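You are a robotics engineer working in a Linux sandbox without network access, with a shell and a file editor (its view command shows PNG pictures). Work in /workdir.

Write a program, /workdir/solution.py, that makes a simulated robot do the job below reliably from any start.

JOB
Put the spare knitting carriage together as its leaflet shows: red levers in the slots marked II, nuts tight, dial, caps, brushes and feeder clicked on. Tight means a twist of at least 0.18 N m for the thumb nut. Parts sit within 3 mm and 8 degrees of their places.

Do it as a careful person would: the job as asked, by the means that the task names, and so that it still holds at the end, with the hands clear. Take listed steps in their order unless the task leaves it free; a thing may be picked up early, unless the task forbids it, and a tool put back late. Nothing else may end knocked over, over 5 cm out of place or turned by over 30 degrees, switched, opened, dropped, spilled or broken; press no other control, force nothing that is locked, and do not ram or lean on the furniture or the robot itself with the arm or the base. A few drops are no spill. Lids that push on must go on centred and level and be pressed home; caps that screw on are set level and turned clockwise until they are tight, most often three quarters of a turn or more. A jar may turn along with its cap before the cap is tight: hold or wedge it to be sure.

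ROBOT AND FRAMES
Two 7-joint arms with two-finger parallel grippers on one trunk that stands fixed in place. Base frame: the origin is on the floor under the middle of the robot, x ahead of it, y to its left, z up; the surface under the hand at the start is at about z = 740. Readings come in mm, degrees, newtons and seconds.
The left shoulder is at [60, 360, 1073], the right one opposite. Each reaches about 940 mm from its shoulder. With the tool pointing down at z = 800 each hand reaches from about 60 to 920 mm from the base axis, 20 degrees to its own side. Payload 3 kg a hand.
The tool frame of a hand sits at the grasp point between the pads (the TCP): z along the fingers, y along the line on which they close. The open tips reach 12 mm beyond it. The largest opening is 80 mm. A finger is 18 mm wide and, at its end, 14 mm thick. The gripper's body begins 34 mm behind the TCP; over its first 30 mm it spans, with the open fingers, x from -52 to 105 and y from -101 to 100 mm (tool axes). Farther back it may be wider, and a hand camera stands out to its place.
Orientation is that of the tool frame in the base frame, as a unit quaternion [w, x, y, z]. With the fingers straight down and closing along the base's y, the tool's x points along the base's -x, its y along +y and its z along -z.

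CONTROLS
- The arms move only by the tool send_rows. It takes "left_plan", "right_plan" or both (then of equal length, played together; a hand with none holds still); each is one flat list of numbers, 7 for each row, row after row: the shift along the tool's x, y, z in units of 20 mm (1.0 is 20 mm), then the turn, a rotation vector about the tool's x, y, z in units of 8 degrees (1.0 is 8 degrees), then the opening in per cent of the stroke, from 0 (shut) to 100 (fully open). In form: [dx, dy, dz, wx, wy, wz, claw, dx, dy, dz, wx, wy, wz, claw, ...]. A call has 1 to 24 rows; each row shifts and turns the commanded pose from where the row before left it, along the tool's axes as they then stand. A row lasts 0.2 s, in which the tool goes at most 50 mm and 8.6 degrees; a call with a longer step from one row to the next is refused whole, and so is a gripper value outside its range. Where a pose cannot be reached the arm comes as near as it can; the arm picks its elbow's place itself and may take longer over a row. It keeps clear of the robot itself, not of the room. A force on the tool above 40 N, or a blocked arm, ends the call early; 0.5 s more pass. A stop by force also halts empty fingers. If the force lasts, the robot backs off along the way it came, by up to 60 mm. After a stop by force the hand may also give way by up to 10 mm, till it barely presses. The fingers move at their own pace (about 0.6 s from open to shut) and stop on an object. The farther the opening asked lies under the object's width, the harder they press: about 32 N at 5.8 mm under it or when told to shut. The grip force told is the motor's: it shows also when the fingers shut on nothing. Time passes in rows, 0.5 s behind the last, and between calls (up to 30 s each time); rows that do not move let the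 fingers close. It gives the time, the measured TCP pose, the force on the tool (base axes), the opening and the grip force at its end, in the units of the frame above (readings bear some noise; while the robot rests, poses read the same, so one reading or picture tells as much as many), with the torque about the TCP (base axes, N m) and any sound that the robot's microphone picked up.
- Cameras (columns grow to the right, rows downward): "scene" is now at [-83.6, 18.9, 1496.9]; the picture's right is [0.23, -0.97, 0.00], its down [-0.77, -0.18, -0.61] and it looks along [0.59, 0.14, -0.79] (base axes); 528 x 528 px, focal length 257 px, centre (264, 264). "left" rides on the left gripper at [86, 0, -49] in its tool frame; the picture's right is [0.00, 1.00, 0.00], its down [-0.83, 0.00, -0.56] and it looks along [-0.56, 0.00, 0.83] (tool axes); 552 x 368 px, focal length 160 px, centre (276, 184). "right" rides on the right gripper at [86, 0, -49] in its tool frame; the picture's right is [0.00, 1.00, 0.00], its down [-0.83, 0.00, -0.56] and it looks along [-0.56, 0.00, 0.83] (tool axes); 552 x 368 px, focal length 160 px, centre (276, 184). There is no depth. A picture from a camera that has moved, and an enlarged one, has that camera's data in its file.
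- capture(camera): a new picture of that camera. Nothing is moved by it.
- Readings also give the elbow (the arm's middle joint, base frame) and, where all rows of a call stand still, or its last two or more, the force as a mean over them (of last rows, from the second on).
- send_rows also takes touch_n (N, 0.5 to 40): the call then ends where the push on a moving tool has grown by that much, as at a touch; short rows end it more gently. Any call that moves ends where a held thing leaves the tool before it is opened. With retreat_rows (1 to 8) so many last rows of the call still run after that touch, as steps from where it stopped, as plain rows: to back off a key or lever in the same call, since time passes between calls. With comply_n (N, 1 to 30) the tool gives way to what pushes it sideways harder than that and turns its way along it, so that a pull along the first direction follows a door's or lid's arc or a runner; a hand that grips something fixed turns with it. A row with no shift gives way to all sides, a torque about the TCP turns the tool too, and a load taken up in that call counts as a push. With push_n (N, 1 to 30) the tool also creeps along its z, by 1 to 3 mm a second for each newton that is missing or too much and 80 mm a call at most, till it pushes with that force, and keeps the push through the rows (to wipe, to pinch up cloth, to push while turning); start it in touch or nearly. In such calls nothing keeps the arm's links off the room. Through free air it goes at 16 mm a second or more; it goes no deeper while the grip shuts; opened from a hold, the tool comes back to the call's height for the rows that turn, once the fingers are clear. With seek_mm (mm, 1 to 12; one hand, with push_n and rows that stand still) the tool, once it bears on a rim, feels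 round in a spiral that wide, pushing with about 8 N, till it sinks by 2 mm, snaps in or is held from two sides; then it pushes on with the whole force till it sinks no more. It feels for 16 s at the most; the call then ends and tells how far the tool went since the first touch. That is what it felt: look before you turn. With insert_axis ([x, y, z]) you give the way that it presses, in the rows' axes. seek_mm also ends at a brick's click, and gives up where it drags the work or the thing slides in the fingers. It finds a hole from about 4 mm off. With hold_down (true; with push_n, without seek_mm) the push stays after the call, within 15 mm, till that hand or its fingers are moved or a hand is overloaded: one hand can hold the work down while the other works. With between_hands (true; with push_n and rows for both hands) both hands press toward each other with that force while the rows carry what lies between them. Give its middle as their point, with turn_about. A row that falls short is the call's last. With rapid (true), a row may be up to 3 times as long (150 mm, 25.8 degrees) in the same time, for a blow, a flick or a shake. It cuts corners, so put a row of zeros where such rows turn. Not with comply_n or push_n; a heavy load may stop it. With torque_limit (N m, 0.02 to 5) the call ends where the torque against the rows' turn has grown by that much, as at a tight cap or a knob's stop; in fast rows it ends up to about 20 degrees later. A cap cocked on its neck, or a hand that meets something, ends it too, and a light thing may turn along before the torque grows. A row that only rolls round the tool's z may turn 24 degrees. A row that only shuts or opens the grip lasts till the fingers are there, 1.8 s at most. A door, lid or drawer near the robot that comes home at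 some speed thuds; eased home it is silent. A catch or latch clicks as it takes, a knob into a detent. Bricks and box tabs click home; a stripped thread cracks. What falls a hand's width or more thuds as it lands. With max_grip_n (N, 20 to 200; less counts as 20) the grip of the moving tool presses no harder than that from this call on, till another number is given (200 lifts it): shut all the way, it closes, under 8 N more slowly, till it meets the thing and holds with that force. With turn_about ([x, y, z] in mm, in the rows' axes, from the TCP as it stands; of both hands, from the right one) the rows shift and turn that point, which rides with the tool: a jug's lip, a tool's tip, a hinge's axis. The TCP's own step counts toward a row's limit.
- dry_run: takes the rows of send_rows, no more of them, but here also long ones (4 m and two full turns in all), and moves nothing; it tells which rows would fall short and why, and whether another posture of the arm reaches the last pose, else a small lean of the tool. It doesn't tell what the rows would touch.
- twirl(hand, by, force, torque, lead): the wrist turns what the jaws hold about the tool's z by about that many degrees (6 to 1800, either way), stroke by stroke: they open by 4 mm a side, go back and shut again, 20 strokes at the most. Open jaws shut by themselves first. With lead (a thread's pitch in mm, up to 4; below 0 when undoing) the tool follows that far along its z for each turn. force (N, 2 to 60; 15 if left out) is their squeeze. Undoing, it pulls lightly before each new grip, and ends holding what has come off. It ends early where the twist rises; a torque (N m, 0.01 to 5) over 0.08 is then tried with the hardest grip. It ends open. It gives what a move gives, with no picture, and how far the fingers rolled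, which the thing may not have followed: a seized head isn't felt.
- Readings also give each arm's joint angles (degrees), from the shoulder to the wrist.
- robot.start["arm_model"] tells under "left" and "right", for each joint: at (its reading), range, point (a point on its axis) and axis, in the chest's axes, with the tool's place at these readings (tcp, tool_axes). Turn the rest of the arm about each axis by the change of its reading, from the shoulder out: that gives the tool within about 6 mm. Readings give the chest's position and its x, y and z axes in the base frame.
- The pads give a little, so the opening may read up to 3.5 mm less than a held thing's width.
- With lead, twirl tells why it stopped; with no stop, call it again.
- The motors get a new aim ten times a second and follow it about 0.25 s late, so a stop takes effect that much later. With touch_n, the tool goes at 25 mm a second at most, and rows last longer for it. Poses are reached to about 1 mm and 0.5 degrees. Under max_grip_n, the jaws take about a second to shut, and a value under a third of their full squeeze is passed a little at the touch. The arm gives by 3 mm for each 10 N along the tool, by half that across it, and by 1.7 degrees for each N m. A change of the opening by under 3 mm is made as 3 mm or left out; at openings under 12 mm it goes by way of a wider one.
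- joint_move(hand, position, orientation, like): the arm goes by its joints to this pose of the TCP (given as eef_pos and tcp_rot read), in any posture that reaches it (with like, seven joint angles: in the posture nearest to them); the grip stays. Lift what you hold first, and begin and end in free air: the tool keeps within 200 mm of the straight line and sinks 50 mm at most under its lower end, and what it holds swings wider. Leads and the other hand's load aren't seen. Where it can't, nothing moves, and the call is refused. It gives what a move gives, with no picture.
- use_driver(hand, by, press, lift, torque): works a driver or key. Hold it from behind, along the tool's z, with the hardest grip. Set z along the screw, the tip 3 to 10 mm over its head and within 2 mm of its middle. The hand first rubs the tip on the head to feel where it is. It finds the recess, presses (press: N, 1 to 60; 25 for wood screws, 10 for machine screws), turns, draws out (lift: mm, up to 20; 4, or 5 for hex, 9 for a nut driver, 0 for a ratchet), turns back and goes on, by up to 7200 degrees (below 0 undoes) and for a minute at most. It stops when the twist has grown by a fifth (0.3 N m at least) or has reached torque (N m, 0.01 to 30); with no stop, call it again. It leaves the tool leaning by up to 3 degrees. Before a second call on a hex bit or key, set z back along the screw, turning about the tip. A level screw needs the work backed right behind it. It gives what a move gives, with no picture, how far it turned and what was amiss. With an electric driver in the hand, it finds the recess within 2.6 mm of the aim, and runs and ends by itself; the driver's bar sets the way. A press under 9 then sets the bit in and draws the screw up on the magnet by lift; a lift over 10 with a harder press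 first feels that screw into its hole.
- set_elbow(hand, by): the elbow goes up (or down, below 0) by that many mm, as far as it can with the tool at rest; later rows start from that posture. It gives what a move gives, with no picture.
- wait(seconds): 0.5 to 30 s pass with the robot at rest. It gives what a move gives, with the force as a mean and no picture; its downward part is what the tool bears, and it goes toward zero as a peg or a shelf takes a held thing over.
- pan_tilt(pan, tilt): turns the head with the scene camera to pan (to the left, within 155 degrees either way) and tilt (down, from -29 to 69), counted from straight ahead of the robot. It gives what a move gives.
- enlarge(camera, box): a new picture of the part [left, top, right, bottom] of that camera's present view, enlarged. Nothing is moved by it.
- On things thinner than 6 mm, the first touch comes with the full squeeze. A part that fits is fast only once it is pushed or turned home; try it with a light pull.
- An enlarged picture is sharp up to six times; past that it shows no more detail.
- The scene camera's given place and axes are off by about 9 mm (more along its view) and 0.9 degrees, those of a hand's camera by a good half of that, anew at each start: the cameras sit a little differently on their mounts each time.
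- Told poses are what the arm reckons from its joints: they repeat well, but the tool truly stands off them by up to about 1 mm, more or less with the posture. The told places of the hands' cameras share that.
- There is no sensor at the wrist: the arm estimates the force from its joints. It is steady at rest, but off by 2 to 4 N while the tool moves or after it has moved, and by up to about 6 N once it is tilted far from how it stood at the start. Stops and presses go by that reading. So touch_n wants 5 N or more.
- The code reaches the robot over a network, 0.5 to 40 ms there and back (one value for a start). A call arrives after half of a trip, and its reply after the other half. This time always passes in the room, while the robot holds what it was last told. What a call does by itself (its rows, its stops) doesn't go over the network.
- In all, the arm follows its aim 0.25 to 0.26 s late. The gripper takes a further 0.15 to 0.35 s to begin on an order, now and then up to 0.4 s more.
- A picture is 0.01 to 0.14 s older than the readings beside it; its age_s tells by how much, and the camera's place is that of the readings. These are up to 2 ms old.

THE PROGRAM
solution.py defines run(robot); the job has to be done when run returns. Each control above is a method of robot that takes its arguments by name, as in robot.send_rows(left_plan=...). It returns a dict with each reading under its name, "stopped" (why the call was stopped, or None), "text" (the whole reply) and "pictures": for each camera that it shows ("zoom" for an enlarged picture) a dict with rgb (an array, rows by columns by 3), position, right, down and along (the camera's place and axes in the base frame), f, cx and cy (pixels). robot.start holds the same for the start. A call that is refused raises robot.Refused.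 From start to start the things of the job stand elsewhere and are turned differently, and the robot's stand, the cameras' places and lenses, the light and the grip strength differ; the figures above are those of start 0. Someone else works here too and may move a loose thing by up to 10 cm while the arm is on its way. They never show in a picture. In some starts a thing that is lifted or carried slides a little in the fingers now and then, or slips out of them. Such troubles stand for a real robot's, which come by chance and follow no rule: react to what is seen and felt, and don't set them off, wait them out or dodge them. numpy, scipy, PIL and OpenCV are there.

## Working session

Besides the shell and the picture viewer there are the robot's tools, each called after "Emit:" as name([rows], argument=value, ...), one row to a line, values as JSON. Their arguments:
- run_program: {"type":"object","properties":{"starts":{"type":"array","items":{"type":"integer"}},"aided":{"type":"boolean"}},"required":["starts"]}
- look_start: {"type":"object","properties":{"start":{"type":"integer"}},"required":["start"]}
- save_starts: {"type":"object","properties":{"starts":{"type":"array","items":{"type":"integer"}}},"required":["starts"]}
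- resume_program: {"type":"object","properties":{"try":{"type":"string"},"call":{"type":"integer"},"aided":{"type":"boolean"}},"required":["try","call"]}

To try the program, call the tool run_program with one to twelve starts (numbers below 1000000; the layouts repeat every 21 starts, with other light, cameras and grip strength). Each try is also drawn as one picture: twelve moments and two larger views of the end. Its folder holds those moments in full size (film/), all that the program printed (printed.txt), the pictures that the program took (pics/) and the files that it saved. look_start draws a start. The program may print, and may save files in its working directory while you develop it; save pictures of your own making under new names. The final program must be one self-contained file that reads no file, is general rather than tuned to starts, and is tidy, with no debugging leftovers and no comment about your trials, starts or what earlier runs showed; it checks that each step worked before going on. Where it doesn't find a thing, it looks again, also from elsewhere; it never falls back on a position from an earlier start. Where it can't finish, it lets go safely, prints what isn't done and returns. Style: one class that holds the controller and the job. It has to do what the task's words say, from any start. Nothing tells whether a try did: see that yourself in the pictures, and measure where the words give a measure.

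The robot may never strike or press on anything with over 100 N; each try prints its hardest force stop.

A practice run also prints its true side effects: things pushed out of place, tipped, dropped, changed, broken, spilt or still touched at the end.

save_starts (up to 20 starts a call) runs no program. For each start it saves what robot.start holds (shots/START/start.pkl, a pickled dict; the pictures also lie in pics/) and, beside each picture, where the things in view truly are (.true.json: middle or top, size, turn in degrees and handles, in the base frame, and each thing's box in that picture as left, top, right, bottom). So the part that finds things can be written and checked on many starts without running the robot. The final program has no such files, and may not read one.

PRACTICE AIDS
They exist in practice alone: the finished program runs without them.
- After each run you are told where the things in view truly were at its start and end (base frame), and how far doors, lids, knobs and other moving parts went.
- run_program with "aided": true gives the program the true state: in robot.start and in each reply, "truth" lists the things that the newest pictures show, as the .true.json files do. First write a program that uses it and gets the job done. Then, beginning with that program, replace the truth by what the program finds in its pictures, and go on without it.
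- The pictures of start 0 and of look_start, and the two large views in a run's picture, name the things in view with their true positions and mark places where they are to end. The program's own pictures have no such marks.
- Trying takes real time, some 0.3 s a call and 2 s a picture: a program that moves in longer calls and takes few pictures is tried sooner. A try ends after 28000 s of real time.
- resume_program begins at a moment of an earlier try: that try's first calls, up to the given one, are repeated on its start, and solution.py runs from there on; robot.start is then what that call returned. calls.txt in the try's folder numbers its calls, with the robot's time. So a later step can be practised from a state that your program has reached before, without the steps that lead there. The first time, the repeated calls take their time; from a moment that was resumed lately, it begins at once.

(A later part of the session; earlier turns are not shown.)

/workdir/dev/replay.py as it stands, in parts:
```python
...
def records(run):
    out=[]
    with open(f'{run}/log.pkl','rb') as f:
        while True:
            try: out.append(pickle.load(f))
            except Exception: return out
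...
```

```bash
cd /workdir && sed -n 1,300p src/e_job.py
```

```text
    # ------------------------------------------------------------ planning

    def best_turn(self, hand, T, way, opening, grids):
        """The cost of the best way to have this hold on a part at T, and T turned to suit it."""
        turned = [T @ flat(0, 0, 0, yaw) for yaw in range(0, 360, way['spin'])]
        return min(((self.fits(hand, T @ way['hold'], opening, grids), T) for T in turned), key=lambda pair: pair[0])

    def pick_ups(self, thing, grids, fetching):
        """Yields the ways to pick a thing up, cheapest first."""
        ways, waiting = holds(thing['kind'], fetching), []
        if fetching and tilt_of(thing['pose']) > 25:
            ways = sorted(ways + turning_holds(thing['kind'], thing['pose']), key=cost_of)
        for way, hand in itertools.product(ways, HANDS):
            while waiting and waiting[0]['cost'] < way['cost']:
                yield waiting.pop(0)
            cost, T = self.best_turn(hand, thing['pose'], way, way['opening'], grids)
            if cost < np.inf and passes(thing['kind'], T, way):
                waiting.append(dict(way, thing=thing, hand=hand, start=T, fetching=fetching, cost=way['cost'] + cost))
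                waiting.sort(key=cost_of)
        yield from waiting

    def plan_fitting(self, thing, goal, grids):
        """The best way to take a thing straight to its place, if there is one."""
        best = None
        for way in self.pick_ups(thing, grids, False):
            if way['cost'] > cost_of(best):
                break
            cost, T = self.best_turn(way['hand'], goal, way, way['width'] + RELEASE, grids)
            cost += way['cost'] + 2 * (way['hand'] == 'right')
            if cost < cost_of(best):
                best = dict(way, goal=T, cost=cost)
        return best

    def free_spots(self, thing, grid):
        """Places near the robot with room for a thing, best first. The rest of the sinker plate is left alone."""
        room = cv2.distanceTransform(np.uint8(grid <= self.table + 1), cv2.DIST_L2, 3)
        size, spots = KINDS[thing['kind']]['size'], []
        for spot in itertools.product(range(320, 720, 25), range(-330, 760, 25)):
            x, y = spot - self.base[:2, 3]
            free = min(room[tuple((spot - MAP_CORNER).astype(int))], OTHER_KIT - y,
                       max(-240 - x, x + 90, 70 - y), spot[0] - 270, spot[1] + 400) - size / 2
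            way = np.linalg.norm(spot - middle_of(thing)[:2])
            if free > 8 and way > 40:
                spots.append((way + 0.7 * np.hypot(x, y) - 3 * min(free, 60), spot))
        return [np.array(spot) for _, spot in sorted(spots)]

    def settings_down(self, way, grids, goal=None):
        """Yields the way with free spots to end at, from which the thing can be fitted if it has a goal."""
        thing, yaw = way['thing'], yaw_of(way['start'] @ inv(way['rest']))
        for spot in self.free_spots(thing, grids[1])[:30]:
            for turn in (0, 35, -35, 80, -80, 130, -130, 180):
                T = flat(0, 0, self.table, yaw + turn) @ way['rest']
                T[:2, 3] += spot - apply(T, KINDS[thing['kind']]['middle'])[:2]
                if self.fits(way['hand'], T @ way['hold'], way['opening'], grids, 0.5) < 3 + 4 * (tilt_of(T) > 1) and (
                        goal is None or tilt_of(T) > 1
                        or cost_of(self.plan_fitting(dict(thing, pose=T @ way['drift']), goal, grids)) < 25):
                    yield dict(way, goal=T, fetching=True)
                    break

    def plan_move(self, thing, goal, grids):
        """The best way to fit a thing, or else to bring it to a free spot. Without a goal, only the latter."""
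        direct = None if goal is None else self.plan_fitting(thing, goal, grids)
        if cost_of(direct) < 24:
            return direct
        ways = list(itertools.islice(self.pick_ups(thing, grids, True), 8))
        for way, aim in [(way, goal) for way in ways[:4]] + [(way, None) for way in ways if not direct]:
            for fetch in self.settings_down(way, grids, aim):
                return min(direct, dict(fetch, cost=fetch['cost'] + 16), key=cost_of)
        return direct

    def plan_with_neighbours(self, thing, goal, depth=2):
        """The next move toward getting a thing to its goal: its own, or that of a part which is in the way."""
        plan = self.plan_move(thing, goal, self.surroundings(thing))
        if cost_of(plan) < 30 or not depth:
            return plan
        alone = self.plan_move(thing, goal, self.heights(self.fitted))
        if cost_of(alone) + 15 < cost_of(plan):
            ends = [alone['start']] + [alone['goal']] * (not alone['fetching'])
            for other, T in itertools.product(without(self.loose, thing), ends):
                if distance(other['pose'], T) < 230 and self.fits(
                        alone['hand'], T @ alone['hold'], alone['opening'], self.heights([other])) == np.inf:
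                    return self.plan_with_neighbours(other, None, depth - 1) or plan
        return plan

    def place_of(self, step):
        """Where a step's part belongs, in the robot's frame."""
        carrier = next((thing['pose'] for thing in self.fitted if thing['kind'] == step['on']), None)
        if carrier is None:
            carrier = next((self.place_of(other) for other in self.steps if other['kind'] == step['on']), self.base)
        return carrier @ step['place']

    def mark_the_rear(self):
        """Notes which parts are in the way or would be hard to get at once the carriage has grown."""
        built = [dict(kind=step['kind'], pose=self.place_of(step)) for step in self.steps]
        for thing in self.loose:
            if distance(thing['pose'], self.base) < 260:
                turn = max(k for k, step in enumerate(self.steps) if step['kind'] == thing['kind'])
                now, later = (cost_of(next(self.pick_ups(thing, self.heights(things), True), None))
                              for things in ([], built[:turn]))
                thing['in the way'] = later > now + 12

    # ------------------------------------------------------------ picking up

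    def sight(self, view, thing):
        """Looks for a thing near where it was, and notes its pose if it is there."""
        part, T, middle = KINDS[thing['kind']], thing['pose'], middle_of(thing)
        level = tilt_of(T) < 0.5 and thing['kind'] != 'sinker plate'
        turns = range(-42, 43, 6) if part['size'] < 100 else range(-8, 9, 2)
        if part['spin'] == ROUND and tilt_of(T) < 10:
            turns = (0,)
        for score, T in search_shape(view, self.camera(view), part['shape'], part['colour'],
                                     grid_within(14, 1.5) + middle, 1.5,
                                     [flat(0, 0, 0, yaw) @ pose(-middle) @ T for yaw in turns]):
            lean = 0.1 if level else 3.0
            T, share = self.refine([view], part['shape'], T, (3, 3, 0.4 + lean * (part['size'] > 100), lean, lean, 6),
                                   (2.5, 1.5, 1, 0.6))
            note('sight', 'score', score, 'share', share, 'moved', T[:3, 3] - thing['pose'][:3, 3], 'tilt', tilt_of(T))  #DEV
            if share > 0.45 and score > 0.35:
                thing['pose'] = T
                return True
        return False

    def grasp(self, plan):
        """Closes the fingers on a thing and notes how it sits in them. False if the move has to be planned anew."""
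        thing, hand, opening = plan['thing'], plan['hand'], plan['opening']
        thing['pose'] = plan['start']
        self.use(hand)
        self.claw[hand] = opening
        with self.trying(hand, thing['pose'] @ plan['hold']):
            self.travel(hand, lifted(thing['pose'] @ plan['hold'], 55))
            above = self.photograph(hand, cloud_of(thing), 16, without(self.loose + self.fitted, thing))
            doubted = thing.pop('unsighted', False)
            if not self.sight(above, thing) and not doubted:
                thing['astray'] = thing['unsighted'] = True
                return False
            at, grids = thing['pose'] @ plan['hold'], self.surroundings(thing)
            at = lifted(at, np.clip(0.8 - self.headroom(grids[0], at, hand_cloud(round(opening))), 0, 2))
            if self.fits(hand, at, opening, grids, 0.3) == np.inf:
                return False
            self.move(hand, [lifted(at, 36)], 15)
            stopped = (self.move(hand, [lifted(at, 28), lifted(at, 3)], 5, touch_n=9)
                       or self.move(hand, [at], 2, touch_n=9))
            if not stopped:
                self.set_claw(hand, 0)
                note('closed', self.width(hand), 'of', plan['width'], 'at', self.tcp(hand)[:3, 3] - at[:3, 3], 'F', self.now[hand + '_contact_force'], self.now[hand + '_grip_force'])  #DEV
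            excess = self.width(hand) - plan['width']
            if stopped or not -min(4.5, plan['width'] / 2) < excess < (8 if plan['fetching'] else 3):
                note('bad grasp', stopped and brief(self.now), self.tcp(hand)[:3, 3] - at[:3, 3])  #DEV
                self.set_claw(hand, opening)
                self.rise(hand, 50)
                thing['astray'] = True
                raise Trouble(f"the fingers did not close well on the {thing['kind']}")
        thing['held'] = inv(self.tcp(hand)) @ thing['pose'] @ plan['drift']
        plan.update(start=plan['start'] @ plan['drift'], goal=plan['goal'] @ plan['drift'])
        self.carrying = plan
        if not plan['fetching']:
            self.measure_hold(plan, above)
        return True

    def measure_hold(self, plan, above):
        """Works out how a thing sits in the fingers, from pictures of it before and after they closed."""
        thing = plan['thing']
        view = self.photograph(plan['hand'], cloud_of(thing), 5)
        tcp, before = view['tcp'], thing['pose']
        expected = inv(tcp) @ before
        expected = pose((0, -(expected @ plan['hold'])[1, 3], 0)) @ expected

        def held(x):
            return inv(tcp) @ pose(x[:3]) @ tcp @ slid(expected, x[3:])

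        def poses_of(x):
            return [inv(self.camera(above)) @ pose(x[:3]) @ before, inv(self.camera(view)) @ tcp @ held(x)]

        x, shares = fit_edges([above, view], KINDS[thing['kind']]['shape'], poses_of,
                              (1, 1, 1, 0.5, 0.5, 0.2, 1, 1, 3), (2, 1.2, 0.8, 0.6))
        thing['held'] = held(x)
        thing['clarity'], thing['looked'] = self.in_hand(view, thing['kind'], thing['held'])
        note('held', shares, 'vs plan', (thing['held'] @ plan['hold'])[:3, 3], turn_of(thing['held'] @ plan['hold']))  #DEV

    def in_hand(self, view, name, held):
        """How well one picture shows a held part near this pose in the tool's frame, and the pose that suits best."""
        eye = inv(self.camera(view)) @ view['tcp']
        x, shares = fit_edges([view], KINDS[name]['shape'], lambda x: [eye @ slid(held, x)],
                              (0.7, 0.3, 1, 1, 2.5, 1.5), (1.2, 0.8, 0.6, 0.5))
        return shares[0] + self.score([view], name, view['tcp'] @ slid(held, x), step=1)[0], slid(held, x)

    def check_hold(self, hand, thing):
        """Looks whether the thing has slid in the fingers, and notes how it sits in them now."""
        name, before = thing['kind'], thing['looked']
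        thing['pose'] = self.tcp(hand) @ thing['held']
        view = self.photograph(hand, cloud_of(thing), 12)
        turns = np.arange(-15, 16, 3) * min(1, 90 / KINDS[name]['size'])
        poses, starts = [view['tcp'] @ slid(before, (0, 0, 0, 0, turn, 0)) for turn in turns], [before]
        for xs, zs in ((np.arange(-4, 5), np.arange(-5, 8)), (np.arange(-8, 9), np.arange(8, 21))):
            shifts = lattice(xs, [0], zs) @ view['tcp'][:3, :3].T
            starts += [inv(view['tcp']) @ T for _, T in self.best_of([view], name, poses, shifts, 1)[:3]]
        options = [self.in_hand(view, name, T) for T in starts]

        def oddness(T):
            x, _, z = apply(T @ inv(before), (0, 0, 5)) - (0, 0, 5)
            return 0.015 * angle_between(T, before) + 0.04 * abs(x) + 0.01 * abs(z) + 0.08 * (T is not options[0][1])

        clarity, now = max(options, key=lambda option: option[0] - oddness(option[1]))
        slide = np.linalg.norm(apply(now, KINDS[name]['cloud']) - apply(before, KINDS[name]['cloud']), axis=1).max()
        note('slide', slide, (now @ inv(before) @ pose((0, 0, 5)))[:3, 3] - (0, 0, 5), turn_of(now @ inv(before)), 'scores', thing['clarity'], [s for s, _ in options], 'width', self.width(hand))  #DEV
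        if clarity < thing['clarity'] - 0.5:
            raise Trouble(f'it is not clear how the {name} sits in the fingers')
        if slide > 1.2:
            thing['looked'], thing['held'] = now, now @ inv(before) @ thing['held']

    # ------------------------------------------------------------ putting down and fitting

    def let_go(self, opening):
        """Opens the fingers round the held thing and takes them away from it."""
        (thing, hand), self.carrying = (self.carrying['thing'], self.carrying['hand']), None
        thing['pose'] = self.tcp(hand) @ thing['held']
        self.set_claw(hand, max(opening, self.width(hand) + 6))
        if tilt_of(DOWN @ self.aim[hand]) > 25:
            self.move(hand, [self.aim[hand] @ pose((0, 0, -22))], 5)
        self.rise(hand, 55)

    def put_down(self, plan):
        """Sets the held thing on the table: at the plan's spot, or at another, or back where it was."""
        thing, hand = plan['thing'], plan['hand']
        others = self.settings_down(dict(plan, hold=inv(thing['held'])), self.surroundings(thing))
        goals = itertools.chain([plan['goal']] * plan['fetching'], (way['goal'] for way in itertools.islice(others, 2)))
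        sag = KINDS[thing['kind']]['sag']
        for tried, goal in enumerate(itertools.chain(goals, [plan['start']])):
            seat = goal @ inv(thing['held'])
            if thing['kind'] != 'handle':       # a hand that leans sideways has tipped the thing a little
                lean = np.degrees(np.arcsin(seat[2, 1])) * unit(np.cross(seat[:3, 1], (0, 0, 1)))
                seat = nudged(seat, (0, 0, 0, *-lean / 2))
            with contextlib.suppress(Unreachable):
                self.travel(hand, lifted(seat, sag + 12))
                self.move(hand, [lifted(seat, sag + 4), lifted(seat, -0.8)], 2, touch_n=7)
                note('put down', self.tcp(hand)[:3, 3] - seat[:3, 3], self.now[hand + '_contact_force'], self.width(hand), brief(self.now))  #DEV
                if self.tcp(hand)[2, 3] < seat[2, 3] + 9 or tried or goal is plan['start']:
                    self.let_go(plan['opening'])
                    thing.update({'pose': goal, 'in the way': False, 'astray': tilt_of(plan['start']) > 25})
                    return
                self.shunned.append((hand, seat))
                self.rise(hand, 25)
        raise Trouble(f"the {thing['kind']} could not be set down")

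    def check_carriage(self, hand, goal, load):
        """Looks where the carriage stands round a goal, corrects what is known of it, and gives the goal anew."""
        shape = join(moved(BASE, inv(goal) @ self.base),
                     *[moved(KINDS[thing['kind']]['shape'], inv(goal) @ thing['pose']) for thing in self.fitted])
        around = apply(goal, ring(circle(45 + KINDS[load['kind']]['size'] / 3, sides=8), 0))
        view = self.photograph(hand, around, 0, [load])
        T, share = self.refine([view], shape, goal, (1.5, 1.5, 0.5, 0.05, 0.05, 0.3), (2.2, 1.4, 0.9, 0.7), 1200)
        note('carriage', T[:3, 3] - goal[:3, 3], wrap(yaw_of(T) - yaw_of(goal)), 'share', share)  #DEV
        if share < 0.5:
            return goal
        change = flat(*T[:2, 3], 0, yaw_of(T) - yaw_of(goal)) @ pose((*-goal[:2, 3], 0))
        self.base = change @ self.base
        for thing in self.fitted:
            thing['pose'] = change @ thing['pose']
        return change @ goal

    def check_pin(self, hand, goal, pin, load):
        """Takes a close look at the pin that a part is to go over, and gives the goal anew."""
        view = self.photograph(hand, apply(goal, pin['a']), 8, [load])
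        T, share = self.refine([view], pin, goal, (1, 1, 0.05, 0.05, 0.05, 0.05), (1.4, 0.9, 0.6, 0.5), 100)
        note('pin', T[:3, 3] - goal[:3, 3], 'share', share)  #DEV
        return between(goal, T, 0.8) if share > 0.6 else goal

    def engage(self, plan, step, seek):
        """Lowers the held thing into its guides, feeling round for them by seek mm if need be. True if it went in."""
        thing, hand, entry = plan['thing'], plan['hand'], step['entry']
        self.travel(hand, lifted(plan['goal'] @ inv(thing['held']), entry + 12 + KINDS[thing['kind']]['sag']))
        self.check_hold(hand, thing)
        thing['pose'] = self.tcp(hand) @ thing['held']
        plan['goal'] = self.check_carriage(hand, plan['goal'], thing)
        goal = self.check_pin(hand, plan['goal'], step['pin'], thing) if step['pin'] else plan['goal']
        seat = goal @ inv(thing['held'])
        if self.fits(hand, seat, plan['width'] + RELEASE - 2, self.surroundings(thing), -1) == np.inf:
            raise Trouble(f"the {thing['kind']} sits badly in the fingers")

        def went_in():
            note('down', self.tcp(hand)[:3, 3] - seat[:3, 3], 'F', self.now[hand + '_contact_force'], 'w', self.width(hand), brief(self.now))  #DEV
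            x, y, z = (self.tcp(hand) - seat)[:3, 3]
            return np.hypot(x, y) < 3.5 and z < (3.5 if step['how'] == 'click' else 1.8)

        if not self.move(hand, [lifted(seat, entry + 18), lifted(seat, entry + 4)], 5, touch_n=12):
            # The joints lag a little behind their aim; the last stretch allows for that.
            lag = 0.6 * (self.tcp(hand) - seat)[:2, 3] + 0.4 * unit((seat[:3, 3] - shoulder(hand))[:2])
            self.move(hand, [pose((*-lag, z)) @ seat for z in (entry + 1.5, -1.5)], 2, touch_n=9)
        if seek and not went_in() and self.tcp(hand)[2, 3] < seat[2, 3] + entry + 3:
            self.send(hand, self.still(hand, 10), push_n=10, seek_mm=seek)
        if went_in():
            if step['how'] != 'click':
                return True
            for force in (24, 32):
                if 'snap' not in self.heard:
                    self.move(hand, [lifted(self.aim[hand], seat[2, 3] - self.aim[hand][2, 3] - 14)], 1.5, touch_n=force)
                    went_in()  #DEV
        if step['how'] == 'click' and 'snap' in self.heard:
            return True
```

```bash
cd /workdir && sed -n 300,600p src/e_job.py; cat src/z_dev.py
```

```text
            return True
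        self.move(hand, [lifted(self.aim[hand], entry + 8)], 4)
        return False

    def push_sinker_back(self, hand):
        """Takes the held sinker plate to the rear of its play, where its flange is clear of the nuts."""
        self.move(hand, [pose(apply(self.base, (2.5, 0, 0.5)) - self.base[:3, 3]) @ self.tcp(hand)], 1)
        note('pushed', self.now[hand + '_contact_force'])  #DEV

    def insert(self, plan, step):
        """Fits the held thing, lets go of it and looks at how it sits."""
        thing, hand, self.heard = plan['thing'], plan['hand'], ''
        with self.trying(hand, plan['goal'] @ plan['hold']):
            if not any(self.engage(plan, step, seek) for seek in (0, 3, 5)):
                raise Trouble(f"the {thing['kind']} did not go into its place")
        if thing['kind'] == 'sinker plate':
            self.push_sinker_back(hand)
        self.let_go(plan['width'] + RELEASE)
        goal = plan['goal']
        view = self.photograph(hand, cloud_of(dict(thing, pose=goal)), 8, self.fitted)
        T, share = self.refine([view], KINDS[thing['kind']]['shape'], goal, (2, 2, 0.05, 0.05, 0.05, 2), (2.5, 1.5, 1, 0.7))
        note('seated', (T - goal)[:2, 3], turn_of(inv(goal) @ T)[2], 'share', share, 'score', self.score([view], thing['kind'], T)[0])  #DEV
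        seen = share > 0.5 and misplacement(thing['kind'], T, goal) < 0.6
        thing.update(pose=between(goal, T, 0.7 * seen), step=step, doubtful=not seen and step['how'] != 'click')
        self.loose = without(self.loose, thing)
        self.fitted.append(thing)

    # ------------------------------------------------------------ the nuts

    def reach_for_nut(self, nut):
        """Takes open fingers down round a nut. Gives the hand and the angle through which it is free to turn."""
        axis, grids, options = np.array([*nut['pose'][:2, 3], self.base[2, 3] + NUT_TIPS + 12]), self.surroundings(nut), []
        for hand in HANDS:
            yaws = middle_yaw(hand, axis) + np.arange(-150, 151, 5)
            for free, run in itertools.groupby(
                    yaws, lambda yaw: self.fits(hand, hand_pose(axis, yaw), NUT_CLEAR, grids, 0.3) < np.inf):
                run = list(run)
                if free:
                    options.append((hand, min(np.ptp(run) - 16, 138), np.mean(run)))
        hand, span, yaw = max(options, key=lambda option: option[1] + 40 * (option[0] == 'left'), default=(None, 0, 0))
        if span < 40:
            raise Trouble('there is no room to turn a nut')
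        start = hand_pose(axis, yaw + span / 2)
        note('stroke', hand, span, 'from', yaw + span / 2)  #DEV
        self.use(hand)
        self.claw[hand] = NUT_CLEAR
        self.travel(hand, lifted(start, 40))
        if self.move(hand, [lifted(start, 24), start], 3, touch_n=9):
            self.rise(hand, 45)
            self.measure_nut(hand, nut)
            raise Trouble('the fingers met a nut')
        return hand, span

    def turn_nut(self, hand, span, turns, opening):
        """Turns a nut stroke by stroke with the fingers at this opening; clockwise, if the turns are positive."""
        start, count = self.aim[hand], int(np.ceil(abs(turns) * 360 / span))
        angle = abs(turns) * 360 / count
        forth, back = (opening, NUT_CLEAR) if turns > 0 else (NUT_CLEAR, opening)
        for _ in range(count):
            if self.send(hand, rolls(angle, forth) + rolls(-angle, back) + rolls(0, NUT_CLEAR) * (turns < 0)):
                note('stroke stopped', brief(self.now))  #DEV
                self.set_claw(hand, NUT_CLEAR)
                self.move(hand, [start])

    def measure_nut(self, hand, nut):
        """Looks at a nut from above it, and gives how far it stands over its seat."""
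        seat = lifted(self.place_of(nut['step']), -THREAD)
        seat[:3, :3] = nut['pose'][:3, :3]
        view = self.photograph(hand, cloud_of(nut), 10, without(self.fitted, nut))
        found = [self.refine([view], KINDS['nut']['shape'], lifted(seat, z), (0.7, 0.7, 1.5, 0.05, 0.05, 0.05),
                             (1.5, 1, 0.7)) for z in (0, THREAD / 2, THREAD)]
        nut['pose'] = max(found, key=lambda option: option[1])[0]
        note('nut at', nut['pose'][:3, 3] - seat[:3, 3], [(T[2, 3] - seat[2, 3], share) for T, share in found])  #DEV
        return nut['pose'][2, 3] - seat[2, 3]

    def run_down(self, nut):
        """Turns a nut down to just over its seat. If it is caught on the sinker plate's flange, it is eased back."""
        hand, span = self.reach_for_nut(nut)
        self.turn_nut(hand, span, THREAD - 0.7, NUT_LIGHT)
        self.rise(hand, 55)
        nut['down'] = self.measure_nut(hand, nut) < THREAD / 2
        if not nut['down']:
            nut['caught'] = True
            raise Trouble('a nut did not run down')

    def free_nut(self, nut):
        """Eases a nut off the sinker plate's flange, and pushes the plate back."""
        hand, span = self.reach_for_nut(nut)
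        self.turn_nut(hand, span, -0.7, 0)
        self.rise(hand, 55)
        nut['caught'] = False
        plate = next(thing for thing in self.fitted if thing['kind'] == 'sinker plate')
        for plan in itertools.islice(self.pick_ups(plate, self.surroundings(plate), False), 1):
            hand, at = plan['hand'], plan['start'] @ plan['hold']
            self.use(hand)
            self.claw[hand] = plan['opening']
            self.travel(hand, lifted(at, 40))
            if not self.move(hand, [lifted(at, 24), lifted(at, 1)], 3, touch_n=9):
                self.set_claw(hand, 0)
                self.push_sinker_back(hand)
                self.set_claw(hand, plan['opening'])
            self.rise(hand, 55)

    def twist_reached(self, hand, span):
        """Makes one slow stroke with the full grip, and gives the twist that the nut has taken."""
        def readings(count, opening):
            for _ in range(count):
                self.send(hand, rolls(span / 24, opening)[1:])
                yield self.now[hand + '_wrist_torque'][2]

        start, idle = self.aim[hand], list(readings(5, NUT_CLEAR))
        self.set_claw(hand, 0)
        twists = list(readings(19, 0))
        note('twist', np.mean(sorted(twists)[-3:]) - np.mean(idle), 'idle', idle, twists, 'F', self.now[hand + '_contact_force'], self.now[hand + '_grip_force'], self.heard)  #DEV
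        self.set_claw(hand, NUT_CLEAR)
        self.move(hand, [start])
        return np.mean(sorted(twists)[-3:]) - np.mean(idle)

    def tighten(self, nut):
        """Turns a nut on till two strokes in a row show that it is tight, and looks that it is down on its seat."""
        hand, span = self.reach_for_nut(nut)
        tight = False
        for turns in (0.7, 0.5, 1, 1.5):
            self.turn_nut(hand, span, turns, NUT_LIGHT)
            tight = all(self.twist_reached(hand, span) > TIGHT for _ in range(2))
            if tight:
                break
        self.rise(hand, 55)
        nut['down'] = self.measure_nut(hand, nut) < THREAD / 2
        nut['tight'], nut['caught'] = tight and nut['down'], not nut['down']
        if not nut['tight']:
            raise Trouble('a nut did not get tight')

    # ------------------------------------------------------------ the job

    def carry_out(self, plan, step=None):
        note('MOVE', len(self.fitted), plan['thing']['kind'], 'fetch' if plan['fetching'] else 'fit', plan['hand'], 'cost', plan['cost'], np.array(plan['angles']), 'from', plan['start'][:3, 3], 'to', plan['goal'][:3, 3], 'tilts', tilt_of(plan['start']), tilt_of(plan['goal']))  #DEV
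        if not self.grasp(plan):
            return
        if plan['fetching']:
            self.put_down(plan)
        else:
            self.insert(plan, step)

    def fit(self, step):
        """Makes the next move toward fitting a step's part."""
        if not any(thing['kind'] == step['kind'] for thing in self.loose):
            self.find(step['kind'])
        plan = min((self.plan_with_neighbours(thing, self.place_of(step))
                    for thing in self.loose if thing['kind'] == step['kind']), key=cost_of)
        if not plan:
            for thing in self.loose:
                thing['astray'] = thing['kind'] == step['kind']
            raise Trouble(f"the fingers cannot get at the {step['kind']}")
        self.carry_out(plan, step)

    def clear_away(self, thing):
        plan = self.plan_with_neighbours(thing, None)
        thing['in the way'] = bool(plan)
        if plan:
            self.carry_out(plan)

    def check_fitted(self, thing):
        """Takes a second look at a fitted part, and counts it as loose again if it is found out of its place."""
        place = thing['pose']
        if self.locate(thing, (0, 80, -80)) and misplacement(thing['kind'], thing['pose'], place) > 1.2:
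            note('TROUBLE misplaced', thing['kind'], (thing['pose'] - place)[:3, 3], tilt_of(thing['pose']))  #DEV
            self.fitted = without(self.fitted, thing)
            self.loose.append({'kind': thing['kind'], 'pose': thing['pose'], 'in the way': True})
        thing.update(pose=place, doubtful=False)

    def after_knock(self):
        """Notes which of the parts that only lie in their places the held thing may have hit."""
        thing = self.carrying['thing']
        thing['pose'] = self.tcp(self.carrying['hand']) @ thing['held']
        for k, other in enumerate(self.fitted):
            near = np.linalg.norm((middle_of(other) - middle_of(thing))[:2]) < 40 + KINDS[thing['kind']]['size'] / 2
            if near and other['step']['entry'] < 5 and not any(overlap(other, later) for later in self.fitted[k + 1:]):
                other['doubtful'] = True

    def after_drop(self):
        self.after_knock()
        plan, self.carrying = self.carrying, None
        plan['thing']['astray'] = True
        self.rise(plan['hand'], 45)

    def tasks(self):
        """Yields what remains to be done, in order, as words with a method and its subject."""
        if self.carrying:
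            yield f"put down the {self.carrying['thing']['kind']}", self.put_down, self.carrying
        for flag, words, method, things in (('astray', 'find', self.search, self.loose),
                                            ('in the way', 'clear away', self.clear_away, self.loose),
                                            ('doubtful', 'check', self.check_fitted, self.fitted)):
            yield from ((f"{words} the {thing['kind']}", method, thing) for thing in things if thing.get(flag))
        nuts = []
        for step in self.steps:
            thing = next((thing for thing in self.fitted if thing['step'] is step), {})
            if not thing:
                yield f"fit a {step['kind']}", self.fit, step
            if step['how'] == 'screw':
                nuts.append(thing)
                if not thing.get('down'):
                    yield 'run a nut down', self.free_nut if thing.get('caught') else self.run_down, thing
                if len(nuts) == 2:
                    yield from (('tighten a nut', self.tighten, nut) for nut in nuts if not nut.get('tight'))

    def assemble(self):
        """Takes up task after task. One that goes wrong is taken up again, as long as the job gets on."""
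        troubles = collections.Counter()
        for _ in range(250):
            checkpoint(self)  #DEV
            words, method, subject = next(self.tasks(), (None, None, None))
            if not words:
                return
            try:
                method(subject)
            except Dropped as dropped:
                note('DROPPED', dropped, self.tcp(self.carrying['hand'])[:3, 3])  #DEV
                self.after_drop()
            except (Trouble, self.robot.Refused) as trouble:
                note('TROUBLE', words, '-', trouble)  #DEV
                if self.carrying:
                    self.after_knock()
                troubles[len(self.fitted)] += 1
                if troubles[len(self.fitted)] > 9:
                    raise

    def clear_hands(self):
        """Sets down whatever is still held, and takes both hands away from the work."""
        failures = Trouble, Dropped, self.robot.Refused
        if self.carrying:
            with contextlib.suppress(*failures):
                self.put_down(self.carrying)
        if self.carrying:
            hand = self.carrying['hand']
            with contextlib.suppress(*failures):
                self.move(hand, [lifted(self.aim[hand], self.table + 12 - self.aim[hand][2, 3])], 4, touch_n=7)
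            with contextlib.suppress(*failures):
                self.let_go(0)
        for hand in HANDS:
            with contextlib.suppress(*failures):
                if self.leaflet is not None:
                    self.park(hand)

    def run(self):
        try:
            self.survey()
            note('base', self.base[:3, 3], yaw_of(self.base), 'leaflet', (inv(self.base) @ self.leaflet)[:3, 3], yaw_of(self.leaflet))  #DEV
            note('stock', len(self.loose), ' '.join(f"{t['kind']}({t['pose'][0, 3]:.0f},{t['pose'][1, 3]:.0f})" for t in self.loose))  #DEV
            self.mark_the_rear()
            self.assemble()
        except (Trouble, self.robot.Refused) as trouble:
            print(f'Giving up: {trouble}.')
        finally:
            self.clear_hands()
        undone = [words for words, _, _ in self.tasks()]
        print('Not done: ' + ', '.join(undone) + '.' if undone else 'The carriage is put together.')


def run(robot):
    Job(robot).run()


# ================================================================ development only
import pickle, time, traceback
_STATE = dict(n=0, k=0, t=0.0, log=[], save=True)


def note(*items):
    def text(v):
        if isinstance(v, (float, np.floating)):
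            return f'{v:.2f}'
        if isinstance(v, (np.ndarray, list, tuple)):
            return '[' + ' '.join(text(u) for u in v) + ']'
        return str(v)
    line = ' '.join([f"{_STATE['n']:3d} {_STATE['t']:4.0f}s"] + [text(v) for v in items])
    if _STATE['save']:
        with open('notes.txt', 'a') as f:
            f.write(line + '\n')
    if not _STATE['save'] or str(items[0]).split()[0] in ('DROPPED', 'TROUBLE', 'ALL', 'EXCEPTION', 'REFUSED'):
        print(line[:60] + line[60:][-200:], flush=True)


def sounds(reply):
    return ' | '.join(l for l in reply['text'].split('\n') if not l.startswith(('t:', 'left_', 'right_', 'chest', 'head', 'stopped', 'left joints', 'right joints')))[:300]


def brief(reply):
    text = reply['stopped'] or ''
    return ('touch' if 'as much as was asked' in text else text[text.find(':') + 1:][:70]) + ' ' + sounds(reply)


class Recorder:
    def __init__(self, robot):
        self._robot, self.start, self.Refused = robot, robot.start, robot.Refused
        self._file = open('log.pkl', 'wb') if _STATE['save'] else None
        self._dump(('start', {}, robot.start))

    def _dump(self, item):
        if self._file:
            name, args, reply = item
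            if isinstance(reply, dict):
                reply = dict(reply, pictures={c: dict(p, rgb=cv2.imencode('.png', np.asarray(p['rgb'], np.uint8))[1]) for c, p in reply.get('pictures', {}).items()})
            pickle.dump((name, args, reply), self._file)
            self._file.flush()

    def __getattr__(self, name):
        def call(**args):
            _STATE['n'] += 1
            try:
                reply = getattr(self._robot, name)(**args)
            except self.Refused as e:
                self._dump((name, args, str(e)))
                note('REFUSED', name, e)
                raise
            _STATE['t'] = reply.get('t', _STATE['t'])
            self._dump((name, args, reply))
            return reply
        return call


_fit_edges, _make_view = fit_edges, make_view


def make_view(*args, **kw):
    return dict(_make_view(*args, **kw), n=_STATE['n'])


def fit_edges(views, shape, poses_of, sigma, reaches, count=250, first=None):
    x, shares = _fit_edges(views, shape, poses_of, sigma, reaches, count, first)
    for view, T, share in zip(views, poses_of(x), shares):
        if 'overlay' not in view:
            view['overlay'] = np.clip(view['rgb'], 0, 255).astype(np.uint8)[..., ::-1].copy()
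        im = view['overlay'] if view['rgb'].shape[0] > 400 else view['overlay'].copy()
        m = match_edges(view, shape, T, 0.6, count)
        for uv, found, s, scale in zip(m['uv'], m['found'], m['strength'], m['scale']):
            good = s > 0.012 and np.linalg.norm(uv - found) / scale < 2.2 * np.hypot(0.12, 0.4 / scale)
            cv2.circle(im, tuple(((uv - 0.5) * 8).astype(int).tolist()), 7, (0, 255, 0) if good else (255, 0, 255), -1, cv2.LINE_AA, 3)
        cv2.imwrite(f"{_STATE.get('dir', '.')}/f{view['n']:03d}.jpg", im, [cv2.IMWRITE_JPEG_QUALITY, 88])
    return x, shares


def inject(job, hand, path, load):
    pass


def checkpoint(job):
    if _STATE['save'] and _STATE.get('saved') != _STATE['n']:
        _STATE['saved'] = _STATE['n']
        state = {k: v for k, v in vars(job).items() if k not in ('robot', 'survey', 'mark_the_rear')}
        state['now'] = {k: v for k, v in job.now.items() if k not in ('pictures', 'arm_model')}
        state['lens'] = {h: dict(v, rgb=np.zeros(v['rgb'].shape[:2] + (0,))) for h, v in job.lens.items()}
        pickle.dump(state, open(f"state{_STATE['n']:03d}.pkl", 'wb'))


RESUME = None


def run(robot):
    t0 = time.time()
    if RESUME:
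        job = Job.__new__(Job)
        vars(job).update(pickle.loads(bytes.fromhex(RESUME[1])), robot=Recorder(robot))
        _STATE['n'] = RESUME[0]
    else:
        job = Job(Recorder(robot))
    try:
        if RESUME:
            job.survey = job.mark_the_rear = lambda: None
        job.run()
    except (Exception, SystemExit):
        note('EXCEPTION', traceback.format_exc()[-700:])
    note('END real', time.time() - t0, 'cpu', time.process_time())
    return job
```

```bash
cd /workdir && cat dev/t_pin2.py dev/replay.py dev/lib.py dev/build.py; sed -n 1,5p dev/ed.py; grep -n "TROUBLE\|DROPPED\|force\|LOCATED\|LOST" runs/026_start{16,10,19,0,1,14,15}/notes.txt | cut -c1-260
```

```text
from replay import *
from lib import *
import re, collections
D=collections.defaultdict(list)
for run in sorted(glob.glob('../runs/026*')):
    R=records(run); kind_=None
    for l in open(run+'/notes.txt'):
        m=re.search(r'^ *(\d+) .* MOVE (\d+) (.*?) fit (\w+).* to \[(.*?)\]',l)
        if m: st=pickle.load(open(f'{run}/state{int(m[1]):03d}.pkl','rb')); kind_,hand=m[3],m[4]; goal=pose(np.array(m[5].split(),float))
        m=re.search(r'^ *(\d+) +\d+s pin ',l)
        if m:
            view=make_view(full(R[int(m[1])][2])['pictures']['zoom'],hand); D[kind_].append((view,inv(view['told']@st['mount'][hand]),goal))
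def q(kind_,shape):
    out=[]
    for view,C,goal in D[kind_]:
        x,sh=fit_edges([view],shape,lambda x:[C@nudged(goal,x)],(1.5,1.5,.01,.01,.01,.01),(2,1.4,.9,.6,.5),100)
        m=match_edges(view,shape,C@nudged(goal,x),.5,100); e=np.linalg.norm(m['uv']-m['found'],axis=1)/m['scale']
        out.append(np.mean(np.exp(-(e/.15)**2)*np.clip(m['strength']/.03,0,1)))
    return np.mean(out)
for kind_,rs,tops in (('feeder',(3.8,4,4.2),(8,8.5,9,9.5,10,10.5)),('brush',(2.8,3,3.2),(8,8.5,9,9.5,10))):
    res=sorted(((q(kind_,turned_part(r,0,t,c)),r,t,c) for r in rs for t in tops for c in (0.9,1.2,1.5)),reverse=True)
    print(kind_,[tuple(round(float(v),2) for v in r) for r in res[:6]])
pickle.dump(dict(D),open('/tmp/pins.pkl','wb'))
"""python3 dev/replay.py RUN [own]: plays a run's recorded replies to the present sources (or the run's own solution)."""
import sys, pickle, glob, os, numpy as np, cv2
np.set_printoptions(precision=2, suppress=True, linewidth=170)
def records(run):
    out=[]
    with open(f'{run}/log.pkl','rb') as f:
        while True:
            try: out.append(pickle.load(f))
            except Exception: return out
def full(reply):
    return dict(reply,pictures={c:dict(p,rgb=cv2.imdecode(p['rgb'],1)) for c,p in reply.get('pictures',{}).items()})
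class Fake:
    class Refused(Exception): pass
    def __init__(s,run,upto=10**9): s.r=records(run)[:upto+1]; s.k=0; s.start=full(s.r[0][2])
    def __getattr__(s,name):
        def call(**a):
            s.k+=1
            if s.k>=len(s.r): raise SystemExit('end of record')
            n,_,rep=s.r[s.k]
            if n!=name: raise SystemExit(f'diverged at {s.k}: {name} vs recorded {n}')
            if isinstance(rep,str): raise s.Refused(rep)
            return full(rep)
        return call
def load(run=None):
    G={}
    if run: exec(compile(open(f'{run}/solution.py').read(),f'{run}/solution.py','exec'),G)
    else:
        src=''.join(open(f).read() for f in sorted(glob.glob('/workdir/src/[a-z]_*.py'))); open('/tmp/allz.py','w').write(src); exec(compile(src,'/tmp/allz.py','exec'),G)
    os.makedirs('/tmp/rp',exist_ok=True); G['_STATE'].update(save=False,dir='/tmp/rp'); return G
if __name__=='__main__':
    run=sys.argv[1]; G=load(run if 'own' in sys.argv else None); G['run'](Fake(run))
import sys, json, glob, time, types, pickle
import numpy as np, cv2
np.set_printoptions(precision=2, suppress=True, linewidth=170)
_src=''.join(open(_f).read() for _f in sorted(glob.glob('/workdir/src/[a-y]_*.py'))); open('/tmp/all.py','w').write(_src)
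exec(compile(_src,'/tmp/all.py','exec'))
def note(*a): print(*a)
def pic(fn):
    j=json.load(open(fn+'.json')); j['rgb']=cv2.imread(fn+'.png')[...,::-1].copy(); return j
def truth(n):
    out=[]
    for f in glob.glob(f'/workdir/shots/{n}/pics/*.true.json'):
        for t in json.load(open(f))['things']:
            if not any(o['name']==t['name'] and np.linalg.norm(np.subtract(o['centre'],t['centre']))<3 for o in out): out.append(t)
    return out
def draw(im,view,shape,T,col=None,count=200,z=1):
    s=edge_samples(view,shape,T,count)
    for (u,v),sh in zip(s['uv'],s['shown']):
        if sh: cv2.circle(im,(int((u*z-.5)*8),int((v*z-.5)*8)),5,col or (0,255,0),-1,cv2.LINE_AA,3)
    return im
def img(view,z=1): return cv2.resize(np.clip(view['rgb'],0,255).astype(np.uint8),None,fx=z,fy=z)
def label(im,t,p=(3,12),col=(255,0,255)): cv2.putText(im,t,(int(p[0]),int(p[1])),0,.42,col,1,cv2.LINE_AA); return im
def sheet(ims,cols,fn='/tmp/m.png',scale=1):
    h=max(i.shape[0] for i in ims); w=max(i.shape[1] for i in ims); M=np.zeros((h*((len(ims)+cols-1)//cols),w*cols,3),np.uint8)
    for k,i in enumerate(ims): M[k//cols*h:k//cols*h+i.shape[0],k%cols*w:k%cols*w+i.shape[1]]=i
    if scale!=1: M=cv2.resize(M,None,fx=scale,fy=scale,interpolation=cv2.INTER_AREA)
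    cv2.imwrite(fn,M[...,::-1])
import glob, sys, re
final = len(sys.argv) > 1 and sys.argv[1] == 'final'
src = ''.join(open(f).read() for f in sorted(glob.glob('/workdir/src/[a-y]_*.py')))
if final:
    src = ''.join(l for l in src.splitlines(True) if not l.rstrip().endswith('#DEV'))
    src = re.sub(r'\n\n\n(?=[ ])', '\n\n', src)
else:
    src += open('/workdir/src/z_dev.py').read()
    for extra in sys.argv[2:]:
        if extra.endswith('.pkl'): src += f"\nRESUME = ({int(re.findall(r'state(\d+)', extra)[0])}, '{open(extra, 'rb').read().hex()}')\n"
        else: src += '\n\n' + open(extra).read()
compile(src, 'solution.py', 'exec')
open('/workdir/solution.py', 'w').write(src)
print(len(src.splitlines()), 'lines')
def sub(fn, old, new):
    fn={'A':'a_geom','B':'b_vision','C':'c_things','D':'d_job','E':'e_job','Z':'z_dev'}[fn]; fn=f'/workdir/src/{fn}.py'
    s=open(fn).read(); assert s.count(old)==1, (fn, old[:70], s.count(old)); open(fn,'w').write(s.replace(old,new))
runs/026_start16/notes.txt:121:309  500s DROPPED the handle slipped out of the fingers [687.10 457.10 833.50]
runs/026_start16/notes.txt:130:325  530s LOCATED handle 0.81 tilt 95.09 yaw 90.34 [694.41 517.84 750.69]
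runs/026_start16/notes.txt:134:333  549s TROUBLE fit a handle - the fingers did not close well on the handle
runs/026_start16/notes.txt:143:347  575s LOCATED handle 0.83 tilt 95.13 yaw 90.38 [694.46 517.99 750.64]
runs/026_start16/notes.txt:147:356  598s TROUBLE fit a handle - the fingers did not close well on the handle
runs/026_start16/notes.txt:156:370  624s LOCATED handle 0.83 tilt 95.03 yaw 90.45 [694.62 517.68 750.75]
runs/026_start16/notes.txt:169:398  682s LOCATED handle 0.82 tilt 95.06 yaw 102.42 [666.24 580.37 750.69]
runs/026_start16/notes.txt:173:406  701s TROUBLE fit a handle - the fingers did not close well on the handle
runs/026_start16/notes.txt:182:420  724s LOCATED handle 0.80 tilt 95.05 yaw 101.86 [667.17 580.89 750.69]
runs/026_start16/notes.txt:190:447  780s LOCATED handle 0.86 tilt 0.10 yaw 100.87 [696.08 609.25 766.40]
runs/026_start10/notes.txt:81:216  367s LOCATED cover 0.90 tilt 0.25 yaw 163.71 [692.03 419.62 759.50]
runs/026_start10/notes.txt:148:370  611s TROUBLE fit a sinker plate - the fingers cannot get at the sinker plate
runs/026_start10/notes.txt:152:386  642s LOCATED sinker plate 0.88 tilt 0.73 yaw -168.56 [474.95 217.01 747.50]
runs/026_start10/notes.txt:166:416  690s DROPPED the nut slipped out of the fingers [573.90 -87.90 808.60]
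runs/026_start10/notes.txt:170:434  722s LOCATED nut 0.98 tilt 0.19 yaw 7.62 [574.39 -114.26 750.50]
runs/026_start19/notes.txt:30: 84  161s DROPPED the stitch cam slipped out of the fingers [683.60 113.40 793.50]
runs/026_start19/notes.txt:39:102  194s LOCATED stitch cam 1.02 tilt 8.88 yaw -2.05 [680.95 112.53 772.19]
runs/026_start19/notes.txt:72:196  361s DROPPED the hold lever slipped out of the fingers [661.40 226.50 832.40]
runs/026_start19/notes.txt:76:212  387s LOCATED hold lever 0.96 tilt 0.70 yaw -19.19 [638.41 184.71 778.80]
runs/026_start19/notes.txt:89:241  440s LOCATED stitch cam 1.02 tilt 1.75 yaw 0.55 [682.65 185.08 770.27]
runs/026_start19/notes.txt:134:358  634s LOCATED tripper 0.99 tilt 0.34 yaw -119.08 [601.35 -324.26 749.46]
runs/026_start0/notes.txt:59:153  258s TROUBLE fit a slip lever - the fingers did not close well on the slip lever
runs/026_start0/notes.txt:63:172  297s LOCATED slip lever 0.97 tilt 0.37 yaw -23.34 [346.74 -199.96 756.22]
runs/026_start0/notes.txt:84:221  372s DROPPED the cover slipped out of the fingers [612.50 442.80 823.30]
runs/026_start0/notes.txt:88:237  402s LOCATED cover 0.86 tilt 0.08 yaw -169.41 [638.07 473.80 759.22]
runs/026_start0/notes.txt:155:387  626s DROPPED the sinker plate slipped out of the fingers [380.40 450.90 805.70]
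runs/026_start0/notes.txt:160:405  661s LOCATED sinker plate 0.88 tilt 3.02 yaw -119.52 [374.66 463.25 747.22]
runs/026_start0/notes.txt:173:439  721s LOCATED sinker plate 0.87 tilt 0.19 yaw -0.13 [557.16 150.17 768.91]
runs/026_start1/notes.txt:28: 78  158s TROUBLE fit a stitch cam - the fingers did not close well on the stitch cam
runs/026_start1/notes.txt:32: 96  190s LOCATED stitch cam 1.02 tilt 0.43 yaw 110.95 [462.07 -84.70 747.53]
runs/026_start14/notes.txt:169:449  765s LOCATED nut 0.97 tilt 0.36 yaw 54.22 [565.51 -112.02 749.90]
runs/026_start15/notes.txt:20: 58  120s TROUBLE fit a stitch cam - the fingers did not close well on the stitch cam
runs/026_start15/notes.txt:29: 74  147s LOCATED stitch cam 1.06 tilt 0.43 yaw 14.43 [440.81 88.61 747.62]
```

```bash
cd /workdir && sed -n 100,122p runs/026_start16/notes.txt | cut -c1-240; cat dev/calls.py | head -30; grep -n -i "above 40\|force on the tool" runs/026_start16/calls.txt | head; sed -n 140,160p runs/026_start10/notes.txt | cut -c1-240
```

```text
259  424s slide 0.06 [-0.01 0.01 -0.01] [0.09 0.05 0.06] scores 1.84 [1.83 1.81 1.75 1.82 0.78 0.80 0.86] width 50.80
260  424s carriage [0.10 -0.26 0.32] 0.07 share 0.83
262  430s down [0.42 0.19 -0.18] F [-1.70 2.30 1.30] w 50.80  
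266  433s seated [0.22 0.43] -0.42 share 0.92 score 0.98
266  433s MOVE 10 dial fit left cost 0.94 [0 0 0] from [644.13 -138.67 740.42] to [638.86 249.79 794.20] tilts 0.00 0.02
269  438s sight score 0.96 share 0.93 moved [-0.47 -0.27 -0.16] tilt 0.01
273  444s closed 43.10 of 44 at [-0.57 -0.05 -0.26] F [-0.10 1.70 0.00] 27.20
274  444s held [0.93 0.95] vs plan [-0.28 -0.01 -0.11] [-0.01 0.23 -2.07]
277  450s slide 0.11 [0.04 0.02 -0.02] [0.14 0.10 0.03] scores 1.93 [1.56 1.56 1.56 1.59 1.14 1.06 1.10] width 43.10
278  450s carriage [-0.07 0.03 0.14] 0.00 share 0.78
280  455s down [0.18 0.30 1.62] F [-1.80 2.70 6.60] w 43.10  stops so far: 1, the hardest at 40 N
281  457s down [0.88 0.00 -0.58] F [-3.00 2.10 3.30] w 43.10 touch heard: snap | stops so far: 1, the hardest at 40 N
285  462s seated [1.18 -0.54] 0.55 share 0.86 score 0.65
285  462s MOVE 11 handle fetch left cost 38.86 [-15 -35 8] from [873.57 593.62 740.46] to [695.00 620.00 740.20] tilts 0.06 0.00
288  467s sight score 0.70 share 0.87 moved [-1.73 -0.81 0.24] tilt 0.07
292  474s closed 16.40 of 17.60 at [-0.20 0.43 -0.85] F [-1.60 1.30 -2.90] 27.40
295  482s put down [0.99 -0.14 0.41] [-2.50 1.50 2.80] 16.40  stops so far: 1, the hardest at 40 N
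299  488s MOVE 11 handle fit left cost 1.99 [0 0 0] from [695.00 620.00 740.20] to [674.79 249.89 786.20] tilts 0.00 0.02
302  491s sight score 0.64 share 0.89 moved [0.76 0.49 0.51] tilt 0.03
306  497s closed 16.10 of 17.60 at [0.33 -0.17 -0.30] F [-0.60 1.10 0.20] 26.90
307  497s held [0.91 0.93] vs plan [0.12 0.02 -0.10] [-0.09 0.06 -0.05]
309  500s DROPPED the handle slipped out of the fingers [687.10 457.10 833.50]
318  505s leads handle [[0.80 94.93 694.42 517.89 750.99] [0.37 95.48 681.50 355.83 796.04] [0.37 97.53 809.07 485.76 769.38] [0.36 98.09 803.17 382.95 775.19]]
"""python3 dev/calls.py RUN FROM TO: the calls of a run with their readings."""
import sys; from replay import *
run,a,b=sys.argv[1],int(sys.argv[2]),int(sys.argv[3])
for k,(n,args,r) in enumerate(records(run)):
    if a<=k<=b:
        if isinstance(r,str): print(k,n,'REFUSED',r); continue
        h='left' if 'left_plan' in args or args.get('hand')=='left' or args.get('camera')=='left' else 'right'
        o={x:y for x,y in args.items() if 'plan' not in x}
        if n=='dry_run' or h+'_eef_pos' not in r: print(k,n,o,r['text'][:60].replace('\n',' ') if n=='dry_run' else ''); continue
        print(k,n,h,len(args.get(h+'_plan',[]))//7,o,f"t{r['t']:.0f}",np.array(r[h+'_eef_pos']),'F',np.array(r[h+'_contact_force']),'w',r[h+'_gripper_width'],'J',np.array(r[h+'_joint angles']).round().astype(int) if 'j' in sys.argv else '',(r['stopped'] or '')[:70],r.get('heard') or '')
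357  593s closed 16.80 of 18 at [-0.61 -0.56 -0.24] F [-0.80 1.60 0.60] 40.60
358  593s held [1.00 1.00] vs plan [-0.22 0.31 -0.16] [-0.12 -0.42 -0.09]
361  598s slide 0.24 [-0.17 -0.01 0.10] [0.16 0.24 -0.06] scores 1.97 [1.97 1.98 1.97 1.88 0.79 0.82 0.86] width 16.80
362  598s carriage [-0.83 0.55 -0.20] -0.12 share 0.67
363  598s pin [-0.10 -0.66 -0.00] share 0.96
365  603s down [-0.38 0.06 0.96] F [-2.10 -0.50 4.30] w 16.80  
366  606s down [-0.28 0.26 -0.04] F [-5.10 -1.30 1.70] w 16.80 touch heard: snap
370  611s seated [-0.29 -0.25] 0.11 share 0.99 score 0.97
370  611s TROUBLE fit a sinker plate - the fingers cannot get at the sinker plate
379  620s leads sinker plate [[0.88 0.68 474.86 216.79 747.20] [0.57 172.54 558.50 95.84 772.94] [0.46 176.29 492.22 153.73 726.69] [0.25 177.29 600.17 166.11 762.10]]
382  633s leads sinker plate [[0.87 0.92 474.97 216.89 747.07]]
386  642s leads sinker plate [[0.88 0.73 474.86 217.00 747.38]]
386  642s LOCATED sinker plate 0.88 tilt 0.73 yaw -168.56 [474.95 217.01 747.50]
386  642s MOVE 14 sinker plate fit left cost 3.54 [0 0 0] from [462.30 214.45 740.50] to [568.66 50.13 762.51] tilts 0.00 0.01
389  651s sight score 0.63 share 0.73 moved [-0.16 -0.15 -0.39] tilt 0.51
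393  657s closed 7.30 of 5.80 at [0.11 -0.37 0.06] F [1.70 0.40 0.70] 40.90
394  657s held [0.76 0.82] vs plan [0.54 0.01 -0.10] [0.08 -0.87 0.22]
398  665s slide 1.12 [-0.88 -0.21 0.15] [-0.02 0.96 -0.02] scores 1.41 [1.24 1.31 1.46 1.45 0.99 0.68 1.01] width 7.30
399  665s carriage [0.50 -0.12 0.51] -0.16 share 0.83
401  671s down [-0.32 0.27 -0.10] F [0.30 -1.00 2.50] w 7.30  
402  672s pushed [-1.60 -0.40 -2.10]
```

```bash
cd /workdir/dev && python3 - <<'E'
from replay import *
R=records('../runs/026_start16')
for k,(n,a,r) in enumerate(R):
    if isinstance(r,dict) and 'stops so far' in r.get('text',''):
        print(k); print(r['text'][:900]); break
E
python3 calls.py ../runs/026_start16 270 281
```

```text
263
t: 430.6
left_eef_pos: [638.4, 250.5, 798.5]
left_tcp_rot: [0.0, 0.13, 0.992, 0.001]
left_contact_force: [-0.3, 2.6, -1.1]
left_mean force: [-0.93, 2.72, 3.02]
left_wrist_torque: [-0.38, 0.13, 0.03]
left_gripper_width: 59.8
left_grip_force: 0.0
left_joint angles: [8.1, 32.1, 2.5, 118.0, -2.8, 29.9, -2.2]
left_elbow: [295.0, 323.1, 1297.0]
right_eef_pos: [591.1, -520.1, 1100.3]
right_tcp_rot: [0.0, -0.002, 1.0, 0.0]
right_contact_force: [-0.8, 0.5, -0.1]
right_mean force: [-0.76, 0.47, -0.1]
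right_wrist_torque: [0.05, -0.12, -0.01]
right_gripper_width: 21.1
right_grip_force: 0.2
right_joint angles: [46.4, 0.0, -63.2, 114.2, 0.0, 65.8, -17.0]
right_elbow: [139.2, -384.0, 1389.1]
left joints allow a turn about the tool's z of: [240.0, -160.0]
chest position: [0.1, -0.0, 1072.8]
chest axes: [[1.0, 0.0, 0.0], [0.0, 1.0, 0.0], [0.0, 0.0, 1.0]]
head pan, tilt: [13.0, 54.2]
stops so far: 1, the 
270 send_rows left 3 {} t439 [ 643.1 -139.2  792.9] F [-0.5  0.9 -0.5] w 56.7 J   
271 send_rows left 9 {'touch_n': 9} t441 [ 643.1 -139.   760.4] F [0.2 1.8 0.5] w 56.7 J   
272 send_rows left 3 {'touch_n': 9} t443 [ 643.1 -139.   757. ] F [-0.1  1.8  0.1] w 56.7 J   
273 send_rows left 3 {} t444 [ 643.1 -139.   757. ] F [-0.1  1.7  0. ] w 43.1 J   
274 enlarge {'camera': 'left', 'box': [210, 208, 332, 290]} 
275 dry_run {} every row is in reach
276 send_rows left 24 {} t450 [638.8 249.4 846.6] F [ 0.2  1.2 -1. ] w 43.1 J   
277 enlarge {'camera': 'left', 'box': [193, 197, 348, 301]} 
278 enlarge {'camera': 'left', 'box': [189, 135, 357, 247]} 
279 send_rows left 6 {'touch_n': 12} t452 [638.7 250.4 824.7] F [0.2 1.1 0.5] w 43.1 J   
280 send_rows left 10 {'touch_n': 9} t455 [638.7 250.2 812.7] F [-1.8  2.7  6.6] w 43.1 J   
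281 send_rows left 10 {'touch_n': 24} t457 [639.4 249.9 810.5] F [-3.   2.1  3.3] w 43.1 J  stopped in row 10 (left hand): the force on the tool changed by as muc snap
```

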